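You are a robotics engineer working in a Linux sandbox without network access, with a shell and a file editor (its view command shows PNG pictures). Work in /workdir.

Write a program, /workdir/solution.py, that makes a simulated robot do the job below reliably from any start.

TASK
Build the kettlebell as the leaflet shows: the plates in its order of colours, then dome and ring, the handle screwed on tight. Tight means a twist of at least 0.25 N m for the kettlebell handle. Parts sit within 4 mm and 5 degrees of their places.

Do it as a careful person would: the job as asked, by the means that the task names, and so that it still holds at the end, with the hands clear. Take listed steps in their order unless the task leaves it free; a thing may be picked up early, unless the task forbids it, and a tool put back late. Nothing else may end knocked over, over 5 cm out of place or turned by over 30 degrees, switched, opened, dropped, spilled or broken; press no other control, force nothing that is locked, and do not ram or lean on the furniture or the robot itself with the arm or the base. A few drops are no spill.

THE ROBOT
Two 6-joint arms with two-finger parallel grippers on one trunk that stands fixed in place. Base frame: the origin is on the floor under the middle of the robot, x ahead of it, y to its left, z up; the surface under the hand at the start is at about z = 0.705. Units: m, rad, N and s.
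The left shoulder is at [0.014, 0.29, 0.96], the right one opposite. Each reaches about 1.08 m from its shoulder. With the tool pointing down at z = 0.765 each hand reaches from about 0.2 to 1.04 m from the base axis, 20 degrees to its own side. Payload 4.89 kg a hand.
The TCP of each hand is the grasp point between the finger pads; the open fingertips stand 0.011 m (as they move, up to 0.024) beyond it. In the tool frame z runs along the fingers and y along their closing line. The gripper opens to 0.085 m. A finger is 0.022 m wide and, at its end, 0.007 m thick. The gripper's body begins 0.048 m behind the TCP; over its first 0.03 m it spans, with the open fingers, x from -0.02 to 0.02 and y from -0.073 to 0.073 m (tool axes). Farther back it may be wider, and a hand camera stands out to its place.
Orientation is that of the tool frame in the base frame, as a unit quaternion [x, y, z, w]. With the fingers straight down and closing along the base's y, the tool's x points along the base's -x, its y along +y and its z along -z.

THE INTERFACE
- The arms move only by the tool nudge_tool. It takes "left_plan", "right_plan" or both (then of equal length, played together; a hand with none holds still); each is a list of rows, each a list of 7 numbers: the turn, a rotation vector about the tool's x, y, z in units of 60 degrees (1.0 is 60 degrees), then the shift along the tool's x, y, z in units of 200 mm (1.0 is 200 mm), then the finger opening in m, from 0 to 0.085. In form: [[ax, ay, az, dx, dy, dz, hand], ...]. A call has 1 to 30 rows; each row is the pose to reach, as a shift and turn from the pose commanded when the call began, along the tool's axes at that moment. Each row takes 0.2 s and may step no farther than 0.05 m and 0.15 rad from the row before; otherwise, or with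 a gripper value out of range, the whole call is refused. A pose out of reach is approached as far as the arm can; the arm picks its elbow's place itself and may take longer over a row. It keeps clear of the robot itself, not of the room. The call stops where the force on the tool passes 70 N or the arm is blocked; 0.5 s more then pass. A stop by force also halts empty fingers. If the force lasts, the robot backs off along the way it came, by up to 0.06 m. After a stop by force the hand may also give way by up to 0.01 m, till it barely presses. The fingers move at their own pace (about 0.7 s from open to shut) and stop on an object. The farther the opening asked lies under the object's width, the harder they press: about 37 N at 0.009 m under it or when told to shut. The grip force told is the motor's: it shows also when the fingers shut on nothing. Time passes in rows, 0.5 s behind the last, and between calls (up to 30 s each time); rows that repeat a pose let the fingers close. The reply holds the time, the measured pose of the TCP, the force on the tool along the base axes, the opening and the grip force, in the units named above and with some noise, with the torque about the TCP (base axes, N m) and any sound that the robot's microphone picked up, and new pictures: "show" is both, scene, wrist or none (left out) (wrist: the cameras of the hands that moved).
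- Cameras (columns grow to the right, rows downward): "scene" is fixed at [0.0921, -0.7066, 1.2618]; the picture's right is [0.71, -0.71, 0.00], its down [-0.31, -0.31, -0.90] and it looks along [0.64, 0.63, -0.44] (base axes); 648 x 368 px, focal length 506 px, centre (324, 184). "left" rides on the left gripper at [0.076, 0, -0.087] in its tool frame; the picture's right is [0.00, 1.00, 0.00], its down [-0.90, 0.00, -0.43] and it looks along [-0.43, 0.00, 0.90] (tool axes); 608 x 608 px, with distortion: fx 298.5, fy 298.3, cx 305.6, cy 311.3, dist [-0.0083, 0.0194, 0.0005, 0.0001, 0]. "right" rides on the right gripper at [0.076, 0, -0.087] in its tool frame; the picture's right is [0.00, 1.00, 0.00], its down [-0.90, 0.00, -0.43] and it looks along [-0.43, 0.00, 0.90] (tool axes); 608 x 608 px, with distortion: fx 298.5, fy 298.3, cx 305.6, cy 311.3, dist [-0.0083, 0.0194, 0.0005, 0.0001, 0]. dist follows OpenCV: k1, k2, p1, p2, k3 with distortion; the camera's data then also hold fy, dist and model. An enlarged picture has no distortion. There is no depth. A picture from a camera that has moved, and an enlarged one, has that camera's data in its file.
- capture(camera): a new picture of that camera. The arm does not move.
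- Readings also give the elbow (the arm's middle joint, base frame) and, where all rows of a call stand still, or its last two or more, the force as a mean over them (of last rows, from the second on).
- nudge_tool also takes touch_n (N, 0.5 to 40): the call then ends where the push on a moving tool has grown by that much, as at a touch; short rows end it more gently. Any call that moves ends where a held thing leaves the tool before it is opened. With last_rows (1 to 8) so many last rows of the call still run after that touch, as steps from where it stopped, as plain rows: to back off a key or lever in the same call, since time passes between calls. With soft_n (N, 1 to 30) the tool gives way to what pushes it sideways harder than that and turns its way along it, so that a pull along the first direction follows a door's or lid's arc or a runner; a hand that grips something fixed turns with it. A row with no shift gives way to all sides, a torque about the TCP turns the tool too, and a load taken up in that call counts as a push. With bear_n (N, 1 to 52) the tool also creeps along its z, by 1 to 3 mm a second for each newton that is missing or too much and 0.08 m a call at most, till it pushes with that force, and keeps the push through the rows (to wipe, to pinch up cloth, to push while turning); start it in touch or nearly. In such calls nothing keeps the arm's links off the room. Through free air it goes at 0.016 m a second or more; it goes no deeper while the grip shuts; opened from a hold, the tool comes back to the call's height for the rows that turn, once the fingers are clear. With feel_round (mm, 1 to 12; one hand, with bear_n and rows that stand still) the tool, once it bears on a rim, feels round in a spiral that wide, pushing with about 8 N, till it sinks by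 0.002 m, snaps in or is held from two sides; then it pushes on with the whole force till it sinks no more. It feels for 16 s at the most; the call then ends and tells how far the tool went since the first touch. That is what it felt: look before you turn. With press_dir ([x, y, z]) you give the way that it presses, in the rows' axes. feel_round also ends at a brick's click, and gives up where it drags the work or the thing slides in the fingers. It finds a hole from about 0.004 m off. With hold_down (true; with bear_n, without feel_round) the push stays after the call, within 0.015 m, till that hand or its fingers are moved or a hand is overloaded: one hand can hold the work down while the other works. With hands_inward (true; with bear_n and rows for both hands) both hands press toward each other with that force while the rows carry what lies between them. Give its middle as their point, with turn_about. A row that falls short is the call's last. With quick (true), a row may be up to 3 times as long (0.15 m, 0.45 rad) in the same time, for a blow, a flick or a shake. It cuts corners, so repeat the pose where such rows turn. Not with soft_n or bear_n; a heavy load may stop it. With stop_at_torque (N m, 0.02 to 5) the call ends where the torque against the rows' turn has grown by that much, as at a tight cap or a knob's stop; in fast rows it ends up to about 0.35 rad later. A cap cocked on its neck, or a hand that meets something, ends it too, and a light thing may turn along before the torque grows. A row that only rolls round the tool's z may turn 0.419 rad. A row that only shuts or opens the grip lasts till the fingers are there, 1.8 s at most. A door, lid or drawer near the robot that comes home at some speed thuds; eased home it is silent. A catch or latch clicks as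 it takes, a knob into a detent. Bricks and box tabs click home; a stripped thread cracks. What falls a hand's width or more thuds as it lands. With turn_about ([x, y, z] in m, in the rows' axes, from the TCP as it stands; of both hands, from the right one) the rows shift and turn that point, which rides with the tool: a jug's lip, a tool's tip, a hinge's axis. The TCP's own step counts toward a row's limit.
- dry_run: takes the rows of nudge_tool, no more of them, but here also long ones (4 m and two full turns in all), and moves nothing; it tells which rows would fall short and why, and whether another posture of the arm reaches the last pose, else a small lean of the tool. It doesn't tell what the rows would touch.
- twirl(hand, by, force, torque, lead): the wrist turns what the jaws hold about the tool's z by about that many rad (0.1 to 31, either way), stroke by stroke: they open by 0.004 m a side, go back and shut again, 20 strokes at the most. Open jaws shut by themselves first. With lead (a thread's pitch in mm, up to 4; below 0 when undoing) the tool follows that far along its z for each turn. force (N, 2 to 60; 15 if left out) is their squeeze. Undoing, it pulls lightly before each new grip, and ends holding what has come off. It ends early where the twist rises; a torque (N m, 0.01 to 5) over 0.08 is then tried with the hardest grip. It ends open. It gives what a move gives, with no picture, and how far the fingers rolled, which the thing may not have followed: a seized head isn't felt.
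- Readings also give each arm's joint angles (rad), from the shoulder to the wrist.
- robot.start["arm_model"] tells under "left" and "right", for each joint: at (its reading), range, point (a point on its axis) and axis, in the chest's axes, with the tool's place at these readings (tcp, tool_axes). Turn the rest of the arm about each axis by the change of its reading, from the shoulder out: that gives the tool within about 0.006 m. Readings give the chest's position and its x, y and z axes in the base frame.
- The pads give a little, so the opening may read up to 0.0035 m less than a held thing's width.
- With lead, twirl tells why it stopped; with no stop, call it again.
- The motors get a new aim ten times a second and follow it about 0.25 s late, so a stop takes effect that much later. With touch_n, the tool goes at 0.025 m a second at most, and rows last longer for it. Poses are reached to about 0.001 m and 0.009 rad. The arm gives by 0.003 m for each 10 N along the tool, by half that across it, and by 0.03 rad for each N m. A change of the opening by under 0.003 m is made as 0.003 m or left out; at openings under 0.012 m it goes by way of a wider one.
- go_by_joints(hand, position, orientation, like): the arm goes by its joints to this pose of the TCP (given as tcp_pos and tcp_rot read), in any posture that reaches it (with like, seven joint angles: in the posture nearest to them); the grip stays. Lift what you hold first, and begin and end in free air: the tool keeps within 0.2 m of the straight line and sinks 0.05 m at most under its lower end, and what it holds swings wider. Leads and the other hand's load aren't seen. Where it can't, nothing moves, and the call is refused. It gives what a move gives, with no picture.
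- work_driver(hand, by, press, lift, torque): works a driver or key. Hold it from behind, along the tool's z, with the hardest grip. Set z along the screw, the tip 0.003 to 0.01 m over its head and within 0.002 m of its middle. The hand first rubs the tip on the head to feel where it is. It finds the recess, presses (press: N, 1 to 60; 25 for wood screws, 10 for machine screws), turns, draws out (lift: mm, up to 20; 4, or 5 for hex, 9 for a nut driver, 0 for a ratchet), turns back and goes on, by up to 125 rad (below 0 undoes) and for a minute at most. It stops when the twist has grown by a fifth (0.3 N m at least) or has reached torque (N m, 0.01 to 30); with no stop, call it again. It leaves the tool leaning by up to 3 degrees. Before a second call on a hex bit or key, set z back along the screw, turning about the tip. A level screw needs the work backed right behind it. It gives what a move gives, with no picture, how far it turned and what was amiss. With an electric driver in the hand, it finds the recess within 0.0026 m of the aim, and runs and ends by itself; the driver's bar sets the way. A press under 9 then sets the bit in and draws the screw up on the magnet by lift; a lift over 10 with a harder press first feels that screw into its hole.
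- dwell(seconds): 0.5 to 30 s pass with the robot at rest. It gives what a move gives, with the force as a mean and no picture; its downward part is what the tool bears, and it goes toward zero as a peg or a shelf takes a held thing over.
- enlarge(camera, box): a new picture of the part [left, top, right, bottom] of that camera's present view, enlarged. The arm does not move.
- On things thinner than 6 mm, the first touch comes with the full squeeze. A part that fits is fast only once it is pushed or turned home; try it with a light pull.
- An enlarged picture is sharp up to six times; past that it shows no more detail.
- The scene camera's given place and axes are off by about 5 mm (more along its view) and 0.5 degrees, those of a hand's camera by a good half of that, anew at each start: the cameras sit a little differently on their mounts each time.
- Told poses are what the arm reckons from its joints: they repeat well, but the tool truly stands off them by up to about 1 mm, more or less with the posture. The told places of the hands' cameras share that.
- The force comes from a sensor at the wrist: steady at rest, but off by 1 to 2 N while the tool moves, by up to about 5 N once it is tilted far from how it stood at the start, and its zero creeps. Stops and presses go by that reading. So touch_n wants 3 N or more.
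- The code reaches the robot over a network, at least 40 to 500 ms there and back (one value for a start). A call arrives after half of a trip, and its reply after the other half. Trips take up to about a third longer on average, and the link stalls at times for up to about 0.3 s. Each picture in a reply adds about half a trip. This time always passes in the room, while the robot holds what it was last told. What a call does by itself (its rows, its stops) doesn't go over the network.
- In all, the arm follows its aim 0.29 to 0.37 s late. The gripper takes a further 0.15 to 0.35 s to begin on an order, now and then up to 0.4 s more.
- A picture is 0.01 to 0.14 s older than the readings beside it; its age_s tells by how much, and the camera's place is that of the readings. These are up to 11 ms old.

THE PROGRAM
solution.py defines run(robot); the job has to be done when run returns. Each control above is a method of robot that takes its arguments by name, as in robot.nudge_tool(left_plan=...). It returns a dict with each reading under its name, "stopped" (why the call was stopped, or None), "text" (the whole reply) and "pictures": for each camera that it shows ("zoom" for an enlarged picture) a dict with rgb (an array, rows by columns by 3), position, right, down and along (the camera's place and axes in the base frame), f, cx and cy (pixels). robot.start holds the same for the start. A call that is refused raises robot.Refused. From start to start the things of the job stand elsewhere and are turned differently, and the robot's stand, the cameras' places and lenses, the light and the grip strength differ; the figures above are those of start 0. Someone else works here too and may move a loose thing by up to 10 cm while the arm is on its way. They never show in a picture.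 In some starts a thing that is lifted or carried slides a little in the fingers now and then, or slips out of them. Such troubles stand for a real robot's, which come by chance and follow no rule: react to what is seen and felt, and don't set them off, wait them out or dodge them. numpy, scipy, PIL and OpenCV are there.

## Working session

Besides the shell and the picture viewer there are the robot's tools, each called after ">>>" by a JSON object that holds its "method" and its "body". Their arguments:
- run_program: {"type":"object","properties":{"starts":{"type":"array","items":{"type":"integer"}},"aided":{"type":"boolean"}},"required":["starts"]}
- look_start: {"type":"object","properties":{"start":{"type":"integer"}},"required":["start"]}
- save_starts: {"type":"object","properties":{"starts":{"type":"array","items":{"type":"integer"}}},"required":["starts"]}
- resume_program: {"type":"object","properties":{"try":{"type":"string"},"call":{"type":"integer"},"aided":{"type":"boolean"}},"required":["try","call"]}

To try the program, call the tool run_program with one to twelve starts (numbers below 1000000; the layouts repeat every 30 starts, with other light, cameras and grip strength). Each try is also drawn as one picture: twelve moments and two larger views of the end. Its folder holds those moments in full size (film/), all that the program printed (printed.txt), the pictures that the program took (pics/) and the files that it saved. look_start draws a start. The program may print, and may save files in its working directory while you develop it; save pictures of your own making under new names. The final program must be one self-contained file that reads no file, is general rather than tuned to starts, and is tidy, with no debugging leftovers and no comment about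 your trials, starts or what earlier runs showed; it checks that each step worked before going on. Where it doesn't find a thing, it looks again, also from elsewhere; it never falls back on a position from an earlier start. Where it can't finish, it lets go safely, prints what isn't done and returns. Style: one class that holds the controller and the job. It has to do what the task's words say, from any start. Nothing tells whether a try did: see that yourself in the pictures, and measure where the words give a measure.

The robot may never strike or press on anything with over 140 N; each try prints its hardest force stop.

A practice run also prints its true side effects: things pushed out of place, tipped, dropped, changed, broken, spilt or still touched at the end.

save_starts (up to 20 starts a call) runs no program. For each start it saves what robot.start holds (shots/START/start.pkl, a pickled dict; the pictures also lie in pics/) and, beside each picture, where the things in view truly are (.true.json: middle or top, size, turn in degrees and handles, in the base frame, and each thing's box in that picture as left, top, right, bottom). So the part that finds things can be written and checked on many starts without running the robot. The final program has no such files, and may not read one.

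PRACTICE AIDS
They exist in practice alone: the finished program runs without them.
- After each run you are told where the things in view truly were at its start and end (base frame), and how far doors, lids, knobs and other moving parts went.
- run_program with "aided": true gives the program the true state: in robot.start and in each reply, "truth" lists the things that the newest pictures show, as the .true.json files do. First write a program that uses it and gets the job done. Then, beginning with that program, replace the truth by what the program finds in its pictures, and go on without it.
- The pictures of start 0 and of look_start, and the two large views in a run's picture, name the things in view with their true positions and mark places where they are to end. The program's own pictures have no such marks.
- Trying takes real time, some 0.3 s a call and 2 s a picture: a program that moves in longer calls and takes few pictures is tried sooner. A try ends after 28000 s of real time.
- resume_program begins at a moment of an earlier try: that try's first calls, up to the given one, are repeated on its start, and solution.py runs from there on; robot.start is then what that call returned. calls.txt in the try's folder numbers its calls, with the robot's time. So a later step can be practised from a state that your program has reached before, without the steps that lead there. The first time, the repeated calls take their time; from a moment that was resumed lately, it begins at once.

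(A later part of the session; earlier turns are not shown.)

```bash
cd /workdir && cat core.py && cat dev.py
```

```text
"""Builds the kettlebell: plates in the leaflet's order, then dome, ring and the handle, screwed tight."""
from types import SimpleNamespace as Record

import cv2
import numpy as np
from scipy.ndimage import gaussian_filter1d, map_coordinates
from scipy.optimize import least_squares
from scipy.spatial.transform import Rotation

UP = np.array([0.0, 0.0, 1.0])
LEVEL = np.eye(3)


# ---------------------------------------------------------------- geometry

def unit(v):
    v = np.asarray(v, float)
    return v / (np.linalg.norm(v, axis=-1, keepdims=True) + 1e-12)


def turn(vector):
    return Rotation.from_rotvec(vector).as_matrix()


def heading(yaw):
    return np.array([np.cos(yaw), np.sin(yaw), 0.0])


def frame(z, x):
    z = unit(z)
    x = unit(np.asarray(x, float) - z * np.dot(x, z))
    return np.column_stack([x, np.cross(z, x), z])


def at(point, z):
    return np.array([point[0], point[1], z])


def lathe(tone, *profile):
    """A convex round thing, given by (radius, height) pairs."""
    a = np.linspace(0, 2 * np.pi, 72, endpoint=False)
    rings = [np.column_stack([r * np.cos(a), r * np.sin(a), np.full_like(a, z)]) for r, z in profile]
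    return {'tone': tone, 'cloud': np.vstack(rings)}


def bent_tube(tone, radius, *half):
    """A tube in the x-z plane, given by the (x, z) corners of one half."""
    corners = np.array(list(half) + [(-x, z) for x, z in half[::-1]])
    run = np.append(0, np.cumsum(np.linalg.norm(np.diff(corners, axis=0), axis=1)))
    steps = np.linspace(0, run[-1], 200)
    x, z = (np.interp(steps, run, c) for c in corners.T)
    return {'tone': tone, 'spine': np.column_stack([x, 0 * x, z]), 'radius': radius}


# ---------------------------------------------------------------- vision

HUES = {'yellow': (51, 13), 'green': (126, 40), 'blue': (-146, 30), 'red': (3, 13), 'orange': (31, 22)}


def mounted(picture, mount):
    """The picture with its camera's place corrected by the mount's shift and turn."""
    axes = np.column_stack([picture['right'], picture['down'], picture['along']])
    return dict(picture, eye=picture['position'] + axes @ mount[:3], axes=axes @ turn(mount[3:]))


def project(view, points):
    c = (points - view['eye']) @ view['axes']
    z = np.maximum(c[..., 2], 0.01)
    x, y = c[..., 0] / z, c[..., 1] / z
    if 'dist' in view:
        k1, k2, p1, p2, k3 = view['dist']
        r = x * x + y * y
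        g = 1 + r * (k1 + r * (k2 + r * k3))
        x, y = x * g + 2 * p1 * x * y + p2 * (r + 2 * x * x), y * g + p1 * (r + 2 * y * y) + 2 * p2 * x * y
    return np.stack([view['f'] * x + view['cx'], view.get('fy', view['f']) * y + view['cy']], -1)


def scale(view, point):
    """Pixels per metre at that point."""
    return view['f'] / max((point - view['eye']) @ view['axes'][:, 2], 0.01)


def field(view, tone):
    """An image that is high where the picture has that tone."""
    if tone not in view:
        image = cv2.GaussianBlur(view['rgb'].astype(np.float32), (0, 0), 0.7) * view['gains']
        top = image.max(2) + 8
        r, g, b = np.moveaxis(image, 2, 0)
        x, y = r - (g + b) / 2, (g - b) * 0.866
        if tone == 'dark':
            value = -np.log(top)
        elif tone == 'pale':
            value = np.log(image.min(2) + 8)
        elif tone == 'paper':
            value = np.log(image.min(2) + 8) - 2 * np.hypot(x, y) / top
        else:
            hue, width = HUES[tone]
            off = (np.degrees(np.arctan2(y, x)) - hue + 180) % 360 - 180
            value = np.minimum(np.hypot(x, y) / top / 0.4, 1.2) * np.exp(-(off / width) ** 2)
        view[tone] = value.astype(np.float32)
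    return view[tone]


def colour_of(rgb, names):
    """Which of the named hues the most vivid of these white-balanced pixels have; None if they are grey."""
    r, g, b = rgb
    chroma = (r - (g + b) / 2 + 0.866j * (g - b)) / (rgb.max(0) + 0.1)
    vivid = chroma[np.argsort(-abs(chroma))[:40]].mean()
    name = min(names, key=lambda n: abs(np.angle(vivid * np.exp(-1j * np.radians(HUES[n][0])))))
    return name if abs(vivid) > 0.17 else None


def sample(image, uv):
    return map_coordinates(image, [uv[..., 1], uv[..., 0]], order=1, cval=np.nan)


def hull_outline(view, cloud, R, t, count):
    uv = project(view, cloud @ R.T + t)
    hull = cv2.convexHull(uv.astype(np.float32), returnPoints=False)[:, 0]
    hull = np.append(hull, hull[0])
    side = np.diff(uv[hull], axis=0)
    length = np.linalg.norm(side, axis=1) + 1e-9
    run = np.append(0, np.cumsum(length))
    steps = (np.arange(count) + 0.5) / count * run[-1]
    k = np.searchsorted(run, steps) - 1
    part = ((steps - run[k]) / length[k])[:, None]
    normals = unit(side[k][:, ::-1] * [1, -1])
    outward = np.sign(np.sum(normals * (uv[hull[k]] - uv.mean(0))))
    return cloud[hull[k]] * (1 - part) + cloud[hull[k + 1]] * part, normals * outward


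def tube_outline(view, spine, radius, R, t, count):
    rays = spine - (view['eye'] - t) @ R
    axes = frame(rays.mean(0), [0.8, 0.1, 0.6])
    c = rays @ axes
    px = 1500 * c[:, 2].mean() / c[:, 2]
    spots = c[:, :2] * px[:, None] + 200
    mask = np.zeros((400, 400), np.uint8)
    for spot, size in zip(np.round(16 * spots).astype(int).tolist(), 16 * radius * px):
        cv2.circle(mask, spot, int(size), 1, -1, shift=4)
    border = np.vstack(cv2.findContours(mask, cv2.RETR_LIST, cv2.CHAIN_APPROX_NONE)[0])[:, 0]
    border = border[np.linspace(0, len(border) - 1, count).astype(int)]
    k = np.argmin(np.linalg.norm(border[:, None] - spots, axis=2) - radius * px, axis=1)
    out, ray = (border - spots[k]) @ axes[:, :2].T, unit(rays[k])
    points = spine[k] + radius * unit(out - ray * np.sum(out * ray, 1, keepdims=True))
    return points, unit(project(view, points @ R.T + t) - project(view, spine[k] @ R.T + t))


def outline(view, shape, R, t, count):
    """Points on the silhouette (in the thing's frame) and their outward normals in the picture."""
    if 'spine' in shape:
        return tube_outline(view, shape['spine'], shape['radius'], R, t, 2 * count)
    return hull_outline(view, shape['cloud'], R, t, count)


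def edges(view, shape, R, t, reach):
    """The picture's edges within reach of where the thing's outline is expected."""
    points, normals = outline(view, shape, R, t, 90)
    uv = project(view, points @ R.T + t)
    px = scale(view, R @ points.mean(0) + t)
    span, blur = max(reach * px, 2.5), 2 * max(1.0, 0.0002 * px)
    steps = np.arange(-span - 4, span + 4, 0.5)
    profile = sample(field(view, shape['tone']), uv[:, None] + normals[:, None] * steps[:, None])
    seen = np.isfinite(profile).all(1)
    drop = -2.5 * blur * gaussian_filter1d(np.nan_to_num(profile), blur, axis=1, order=1, mode='nearest')
    k = np.argmax(np.where(abs(steps) <= span, drop * (1 - 0.4 * (steps / span) ** 2), -9), axis=1)
    a, b, c = (drop[np.arange(len(k)), k + i] for i in (-1, 0, 1))
    shift = steps[k] + 0.5 * np.clip(0.5 * (a - c) / np.minimum(a - 2 * b + c, -1e-6), -1, 1)
    return {'view': view, 'points': points, 'normals': normals, 'uv': uv + normals * shift[:, None], 'px': px,
            'weight': np.clip(b / 0.2, 0, 1) * seen * (b > 0.04)}


def misfit(found, R, t, view=None):
    uv = project(view or found['view'], found['points'] @ R.T + t)
    return np.sum((uv - found['uv']) * found['normals'], 1) / found['px']


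def softened(found, errors):
    weight = np.concatenate([f['weight'] for f in found])
    return np.sqrt(weight * np.log1p(errors ** 2)) * np.sign(errors)


def fit(sights, place, guess, spread, reach, fine=0.0015):
    """Fits the parameters of place() to the (view, shape) pairs; also gives the share of outline that agrees."""
    guess, spread = np.array(guess, float), np.array(spread, float)
    x = guess
    for span in np.geomspace(reach, fine, 4):
        found = [edges(view, shape, *place(x), span) for view, shape in sights]

        def cost(y):
            errors = np.concatenate([misfit(f, *place(y)) for f in found]) * 5 / span
            return np.append(softened(found, errors), (y - guess) / spread)

        x = least_squares(cost, x, x_scale=spread, max_nfev=25).x
    agrees = [(abs(misfit(f, *place(x))) < max(fine / 2, 0.8 / f['px'])) * f['weight'] for f in found]
    return x, np.concatenate(agrees).mean(), found


def search(view, shape, centre, half, turns=(LEVEL,), band=0.004):
    """Places on a level grid round centre where the outline shows best: (score, place, turn), best first."""
    tile = min(25 * band, 2 * half[0], 2 * half[1])
    steps = np.arange(-tile / 2, tile / 2, band)
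    grid = np.array([(a, b, 0) for a in steps for b in steps])
    image, hits = field(view, shape['tone']), []
    for x in np.arange(tile / 2 - half[0], half[0], tile):
        for y in np.arange(tile / 2 - half[1], half[1], tile):
            t = centre + np.array([x, y, 0])
            if unit(t - view['eye']) @ view['axes'][:, 2] < 0.5:
                continue
            for R in turns:
                points, normals = outline(view, shape, R, t, 32)
                uv = project(view, points @ R.T + t + grid[:, None])
                gap = normals * band * scale(view, t)
                contrast = np.clip(sample(image, uv - gap) - sample(image, uv + gap), -0.1, 0.35)
                score = np.nan_to_num(contrast).mean(1) / 0.35
                hits.append((score.max(), t + grid[score.argmax()], R))
    return sorted(hits, key=lambda hit: -hit[0])


# ======== development wrapper (not part of the program) ========
import pickle, traceback, sys, functools
np.set_printoptions(precision=4, suppress=True, linewidth=200)
LOG = []
def log(*a):
    LOG.append(' '.join(str(x) for x in a))
def flush():
    open('log.txt', 'w').write('\n'.join(LOG) + '\n')
def where():
    f = sys._getframe(2); names = []
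    while f:
        if 'self' in f.f_locals and f.f_code.co_name[0] != '<' and isinstance(f.f_locals['self'], KettlebellBuilder): names.append(f.f_code.co_name)
        f = f.f_back
    return '<'.join(n for n in names if n not in ('play', 'move', 'go', 'build', 'run', 'look', 'attempt'))
class Spy:
    def __init__(s, r): s.r = r; s.start = r.start; s.Refused = r.Refused; s.n = 0; s.pics = {}; s.seen = {}; s.truth = []
    def __getattr__(s, name):
        def call(**kw):
            s.n += 1
            try: r = getattr(s.r, name)(**kw)
            except Exception as e:
                log(f'#{s.n} {name} REFUSED {e}'); raise
            if name in ('capture', 'enlarge'):
                for p in r['pictures'].values():
                    s.pics[s.n] = dict({k: v for k, v in p.items() if k != 'rgb'}, jpg=cv2.imencode('.png', p['rgb'])[1], hand=kw['camera'], truth=r.get('truth'), where=where(), pose=s.b.pose(kw['camera']), mount=s.b.mount[kw['camera']].copy(), gains=s.b.gains[kw['camera']], rod=s.b.rod)
                s.truth = r.get('truth') or []; ch = []
                for t in s.truth:
                    if any(k in t['name'] for k in ('foot', 'weight', 'dome', 'ring', 'handle', 'tray')):
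                        key = (t['name'], t['size'][0]); c = np.array(t['centre'])
                        if not any(np.linalg.norm(c - o) < 0.0008 for o in s.seen.setdefault(key, [])):
                            s.seen[key].append(c); ch.append(f"{t['name'].split()[-1]}{t['size'][0] if 'weight' in t['name'] else ''}{t['centre']} y{t['yaw']:.0f} t{t.get('tilt')}")
                log(f'#{s.n} {name} {kw["camera"]} {where()}', 'TRUTH ' + '; '.join(ch) if ch else '')
            else:
                h = 'right' if 'right_plan' in kw or kw.get('hand') == 'right' else 'left'
                R = Rotation.from_quat(r[h + '_tcp_rot']).as_matrix()
                ex = [l for l in r['text'].split('\n') if not l.startswith(('left_', 'right_', 'clock', 'chest')) and 'joints allow' not in l and l.strip()]
                log(f"#{s.n} [{r['clock']:.0f}] {h[0]} {where()} p", np.array(r[h + '_tcp_pos']), 'F', np.array(r[h + '_force']), 'M', np.array(r[h + '_moment']), 'op', r[h + '_opening'], 'q6', r[h + '_joint angles'][-1], '>> ' + ' | '.join(ex) if ex else '')
            return r
        return call
_fit = fit
def fit(*a, **k):
    r = _fit(*a, **k); log('     fit', where().split('<')[0], a[0][0][1]['tone'], r[0], f'q={r[1]:.2f}'); return r
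_search = search
def search(*a, **k):
    r = _search(*a, **k); log('     search', a[1]['tone'], [(round(float(h[0]), 2), h[1][:2].round(4).tolist()) for h in r[:2]]); return r
_print = print
def print(*a):
    log('  !!', *a); _print(*a)
CK = {}
def checkpoint(name):
    f = getattr(KettlebellBuilder, name)
    @functools.wraps(f)
    def g(b, *a):
        log(f'==== {name}{a} after call {b.robot.n}; rod', b.rod, 'mounts', (b.mount['left'] * 1000).round(1), (b.mount['right'] * 1000).round(1))
        CK[b.robot.n] = pickle.dumps({k: v for k, v in vars(b).items() if k not in ('robot', 'state', 'rig', 'faults')} | {'rig': {h: dict(v, rgb=np.zeros((608, 608, 0))) for h, v in b.rig.items()}})
        return f(b, *a)
    setattr(KettlebellBuilder, name, g)
for n in ('set_up', 'add_plate', 'add_cap', 'add_handle', 'screw_handle'): checkpoint(n)
def run(robot):
    spy = Spy(robot)
    try:
        spy.b = b = KettlebellBuilder(spy); b.run()
    except Exception:
        t = traceback.format_exc(); log(t); _print(t[-500:])
    finally:
        flush(); pickle.dump((spy.pics, CK), open('data.pkl', 'wb'))
```

>>> {"method": "run_program", "body": {"starts": [15,17], "aided": true}}

```text
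start 15: the program ran to its end; ended at 715 s after 295 calls; force stops 0; side effects: none; picture: runs/018_start15/film.png
truly, at the start (base frame, m): kettlebell foot middle [0.748, -0.069, 0.802], turned -67.0 degrees; weight plate middle [0.752, -0.208, 0.778], turned -90.0 degrees; weight plate middle [0.752, -0.247, 0.764], turned -90.0 degrees; weight plate middle [0.752, -0.286, 0.781], turned -90.0 degrees; weight plate middle [0.752, -0.325, 0.772], turned -90.0 degrees; weight plate middle [0.752, -0.364, 0.764], turned -90.0 degrees; weight plate middle [0.752, -0.403, 0.778], turned -90.0 degrees; weight plate middle [0.752, -0.442, 0.772], turned -90.0 degrees; kettlebell dome middle [0.696, 0.31, 0.724], turned -86.0 degrees; lock ring middle [0.675, 0.164, 0.715], turned -86.0 degrees; kettlebell handle middle [0.768, 0.2, 0.767], turned -86.0 degrees; handle tray middle [0.726, 0.237, 0.716], turned -86.0 degrees; plate tray middle [0.752, -0.325, 0.725], turned -90.0 degrees
truly, at the end (base frame, m): kettlebell foot middle [0.739, -0.052, 0.802], turned -68.0 degrees; weight plate middle [0.74, -0.052, 0.799], turned -81.0 degrees; weight plate middle [0.739, -0.052, 0.831], turned -79.0 degrees; weight plate middle [0.739, -0.053, 0.783], turned -80.0 degrees; weight plate middle [0.74, -0.052, 0.815], turned -79.0 degrees; weight plate middle [0.738, -0.052, 0.735], turned -78.0 degrees; weight plate middle [0.738, -0.052, 0.767], turned -80.0 degrees; weight plate middle [0.739, -0.053, 0.751], turned -80.0 degrees; kettlebell dome middle [0.739, -0.052, 0.854], turned 13.0 degrees; lock ring middle [0.739, -0.051, 0.875], turned 22.0 degrees; kettlebell handle middle [0.739, -0.052, 0.94], turned 78.0 degrees; plate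 tray middle [0.752, -0.325, 0.725], turned -90.0 degrees; handle tray middle [0.726, 0.237, 0.716], turned -86.0 degrees
truly, parts that move: coffee mill drawer slides from 0 (shut) to 75 (open) mm: 0 at the start, 0 to 0 on the way, 0 at the end; coffee mill crank turns from 0 (shut) to 360 (open) degrees: 0 at the start, 0 to 0 on the way, 0 at the end
The leaflet shows: yellow, green, blue, red, blue, green, yellow
The kettlebell is built; its handle took a twist of 0.51 N m.

start 17: the program ran to its end; ended at 669 s after 274 calls; force stops 0; side effects: none; picture: runs/018_start17/film.png
truly, at the start (base frame, m): kettlebell foot middle [0.756, 0.042, 0.802], turned -99.0 degrees; weight plate middle [0.752, -0.108, 0.778], turned -90.0 degrees; weight plate middle [0.752, -0.147, 0.764], turned -90.0 degrees; weight plate middle [0.752, -0.186, 0.781], turned -90.0 degrees; weight plate middle [0.752, -0.225, 0.772], turned -90.0 degrees; weight plate middle [0.752, -0.264, 0.764], turned -90.0 degrees; weight plate middle [0.752, -0.303, 0.778], turned -90.0 degrees; weight plate middle [0.752, -0.342, 0.772], turned -90.0 degrees; kettlebell dome middle [0.771, 0.417, 0.724], turned -107.0 degrees; lock ring middle [0.701, 0.287, 0.715], turned -107.0 degrees; kettlebell handle middle [0.8, 0.288, 0.767], turned -107.0 degrees; handle tray middle [0.773, 0.338, 0.716], turned -107.0 degrees; plate tray middle [0.752, -0.225, 0.725], turned -90.0 degrees; kettlebell leaflet middle [1.106, 0.36, 0.838], turned -88.0 degrees
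truly, at the end (base frame, m): kettlebell foot middle [0.755, 0.042, 0.802], turned -100.0 degrees; weight plate middle [0.756, 0.042, 0.799], turned -83.0 degrees; weight plate middle [0.755, 0.043, 0.831], turned -86.0 degrees; weight plate middle [0.755, 0.043, 0.783], turned -84.0 degrees; weight plate middle [0.754, 0.042, 0.815], turned -84.0 degrees; weight plate middle [0.755, 0.042, 0.735], turned -88.0 degrees; weight plate middle [0.755, 0.041, 0.767], turned -81.0 degrees; weight plate middle [0.754, 0.041, 0.751], turned -83.0 degrees; kettlebell dome middle [0.756, 0.042, 0.854], turned 13.0 degrees; lock ring middle [0.755, 0.043, 0.875], turned -27.0 degrees; kettlebell handle middle [0.755, 0.042, 0.94], turned 79.0 degrees; plate tray middle [0.752, -0.225, 0.725], turned -90.0 degrees
truly, parts that move: coffee mill drawer slides from 0 (shut) to 75 (open) mm: 0 at the start, 0 to 0 on the way, 0 at the end; coffee mill crank turns from 0 (shut) to 360 (open) degrees: 0 at the start, 0 to 0 on the way, 0 at the end
The leaflet shows: yellow, green, blue, red, blue, green, yellow
The kettlebell is built; its handle took a twist of 0.53 N m.
```

View /workdir/runs/018_start15/film.png

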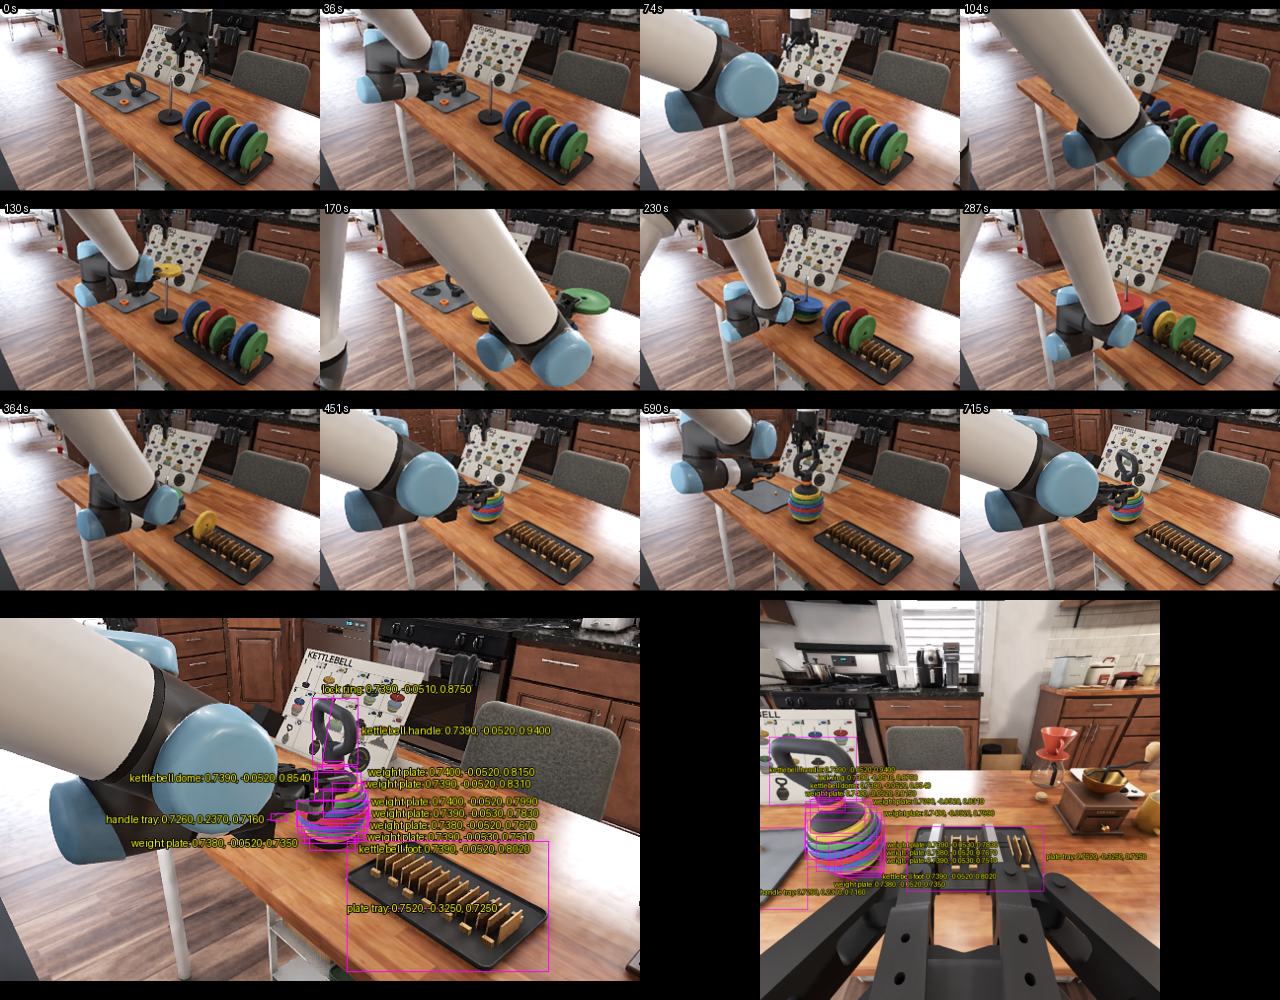

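```bash
cd /workdir && for r in 018_start15 018_start17; do echo == $r; grep -E '!!|>>' runs/$r/log.txt | cut -c1-260 | head -30; grep -E '^     fit' runs/$r/log.txt | awk '{n=$2; q=$NF; sub("q=","",q); if(!(n in m)||q<m[n])m[n]=q} END{for(k in m)print k,m[k]}'; done
```

```text
== 018_start15
  !! The leaflet shows: yellow, green, blue, red, blue, green, yellow
#196 [447] l lower_on_rod<set_on_rod<add_cap p [ 0.74   -0.0524  0.8742] F [-0.2  0.4 -2. ] M [-0.06 -0.05  0.  ] op 0.0437 q6 2.014 >> stopped in row 5 (left hand): the force on the tool changed by as much as was asked; the commanded pose now lies on the row'
#216 [494] l lower_on_rod<set_on_rod<add_cap p [ 0.7395 -0.0512  0.894 ] F [-0.3  0.8  0.6] M [-0.11 -0.06 -0.01] op 0.042 q6 2.016 >> stopped in row 4 (left hand): the force on the tool changed by as much as was asked; the commanded pose now lies on the row's
#238 [541] l lower_on_rod<set_on_rod<add_handle p [ 0.7397 -0.0521  0.9936] F [ 4.4 -1.6 -6.4] M [-0.07  0.07 -0.03] op 0.0235 q6 2.217 >> stopped in row 3 (left hand): the force on the tool changed by as much as was asked; the commanded pose now lies on the r
#274 [683] l twist<run_down<screw_handle p [ 0.7393 -0.0506  0.9886] F [0.1 0.1 0.4] M [ 0.   -0.1  -0.34] op 0.0235 q6 -1.127 >> stopped in row 15 (left hand): the torque grew by the amount asked; the commanded pose is now the measured one
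  !! The kettlebell is built; its handle took a twist of 0.51 N m.
calibrate 0.45
screwed_home 0.76
take_plate 0.97
held_place 0.74
grip_part 0.82
tip_seen 0.79
read_leaflet 0.88
plates_seen 0.17
seated 1.00
spot 0.14
centre_plate 0.67
top_seen 0.54
== 018_start17
  !! The leaflet shows: yellow, green, blue, red, blue, green, yellow
#175 [403] l lower_on_rod<set_on_rod<add_cap p [0.7552 0.0414 0.8742] F [ 0.   0.1 -2.4] M [-0.08 -0.03  0.01] op 0.0437 q6 1.906 >> stopped in row 5 (left hand): the force on the tool changed by as much as was asked; the commanded pose now lies on the row's l
#195 [448] l lower_on_rod<set_on_rod<add_cap p [0.7546 0.0435 0.8925] F [0.1 0.4 0.4] M [-0.05  0.01  0.  ] op 0.0418 q6 1.902 >> stopped in row 4 (left hand): the force on the tool changed by as much as was asked; the commanded pose now lies on the row's line
#217 [497] l lower_on_rod<set_on_rod<add_handle p [0.7551 0.0412 0.993 ] F [-2.1  0.  -5.7] M [ 0.04 -0.11  0.  ] op 0.0236 q6 2.1 >> stopped in row 3 (left hand): the force on the tool changed by as much as was asked; the commanded pose now lies on the row's 
#253 [637] l twist<run_down<screw_handle p [0.7552 0.0413 0.9886] F [-0.5 -0.2  0.6] M [ 0.01  0.05 -0.32] op 0.0236 q6 -1.23 >> stopped in row 15 (left hand): the torque grew by the amount asked; the commanded pose is now the measured one
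  !! The kettlebell is built; its handle took a twist of 0.53 N m.
calibrate 0.47
screwed_home 0.74
take_plate 0.93
held_place 0.63
grip_part 0.87
tip_seen 0.86
read_leaflet 0.92
plates_seen 0.17
seated 0.98
spot 0.16
centre_plate 0.75
top_seen 0.51
```

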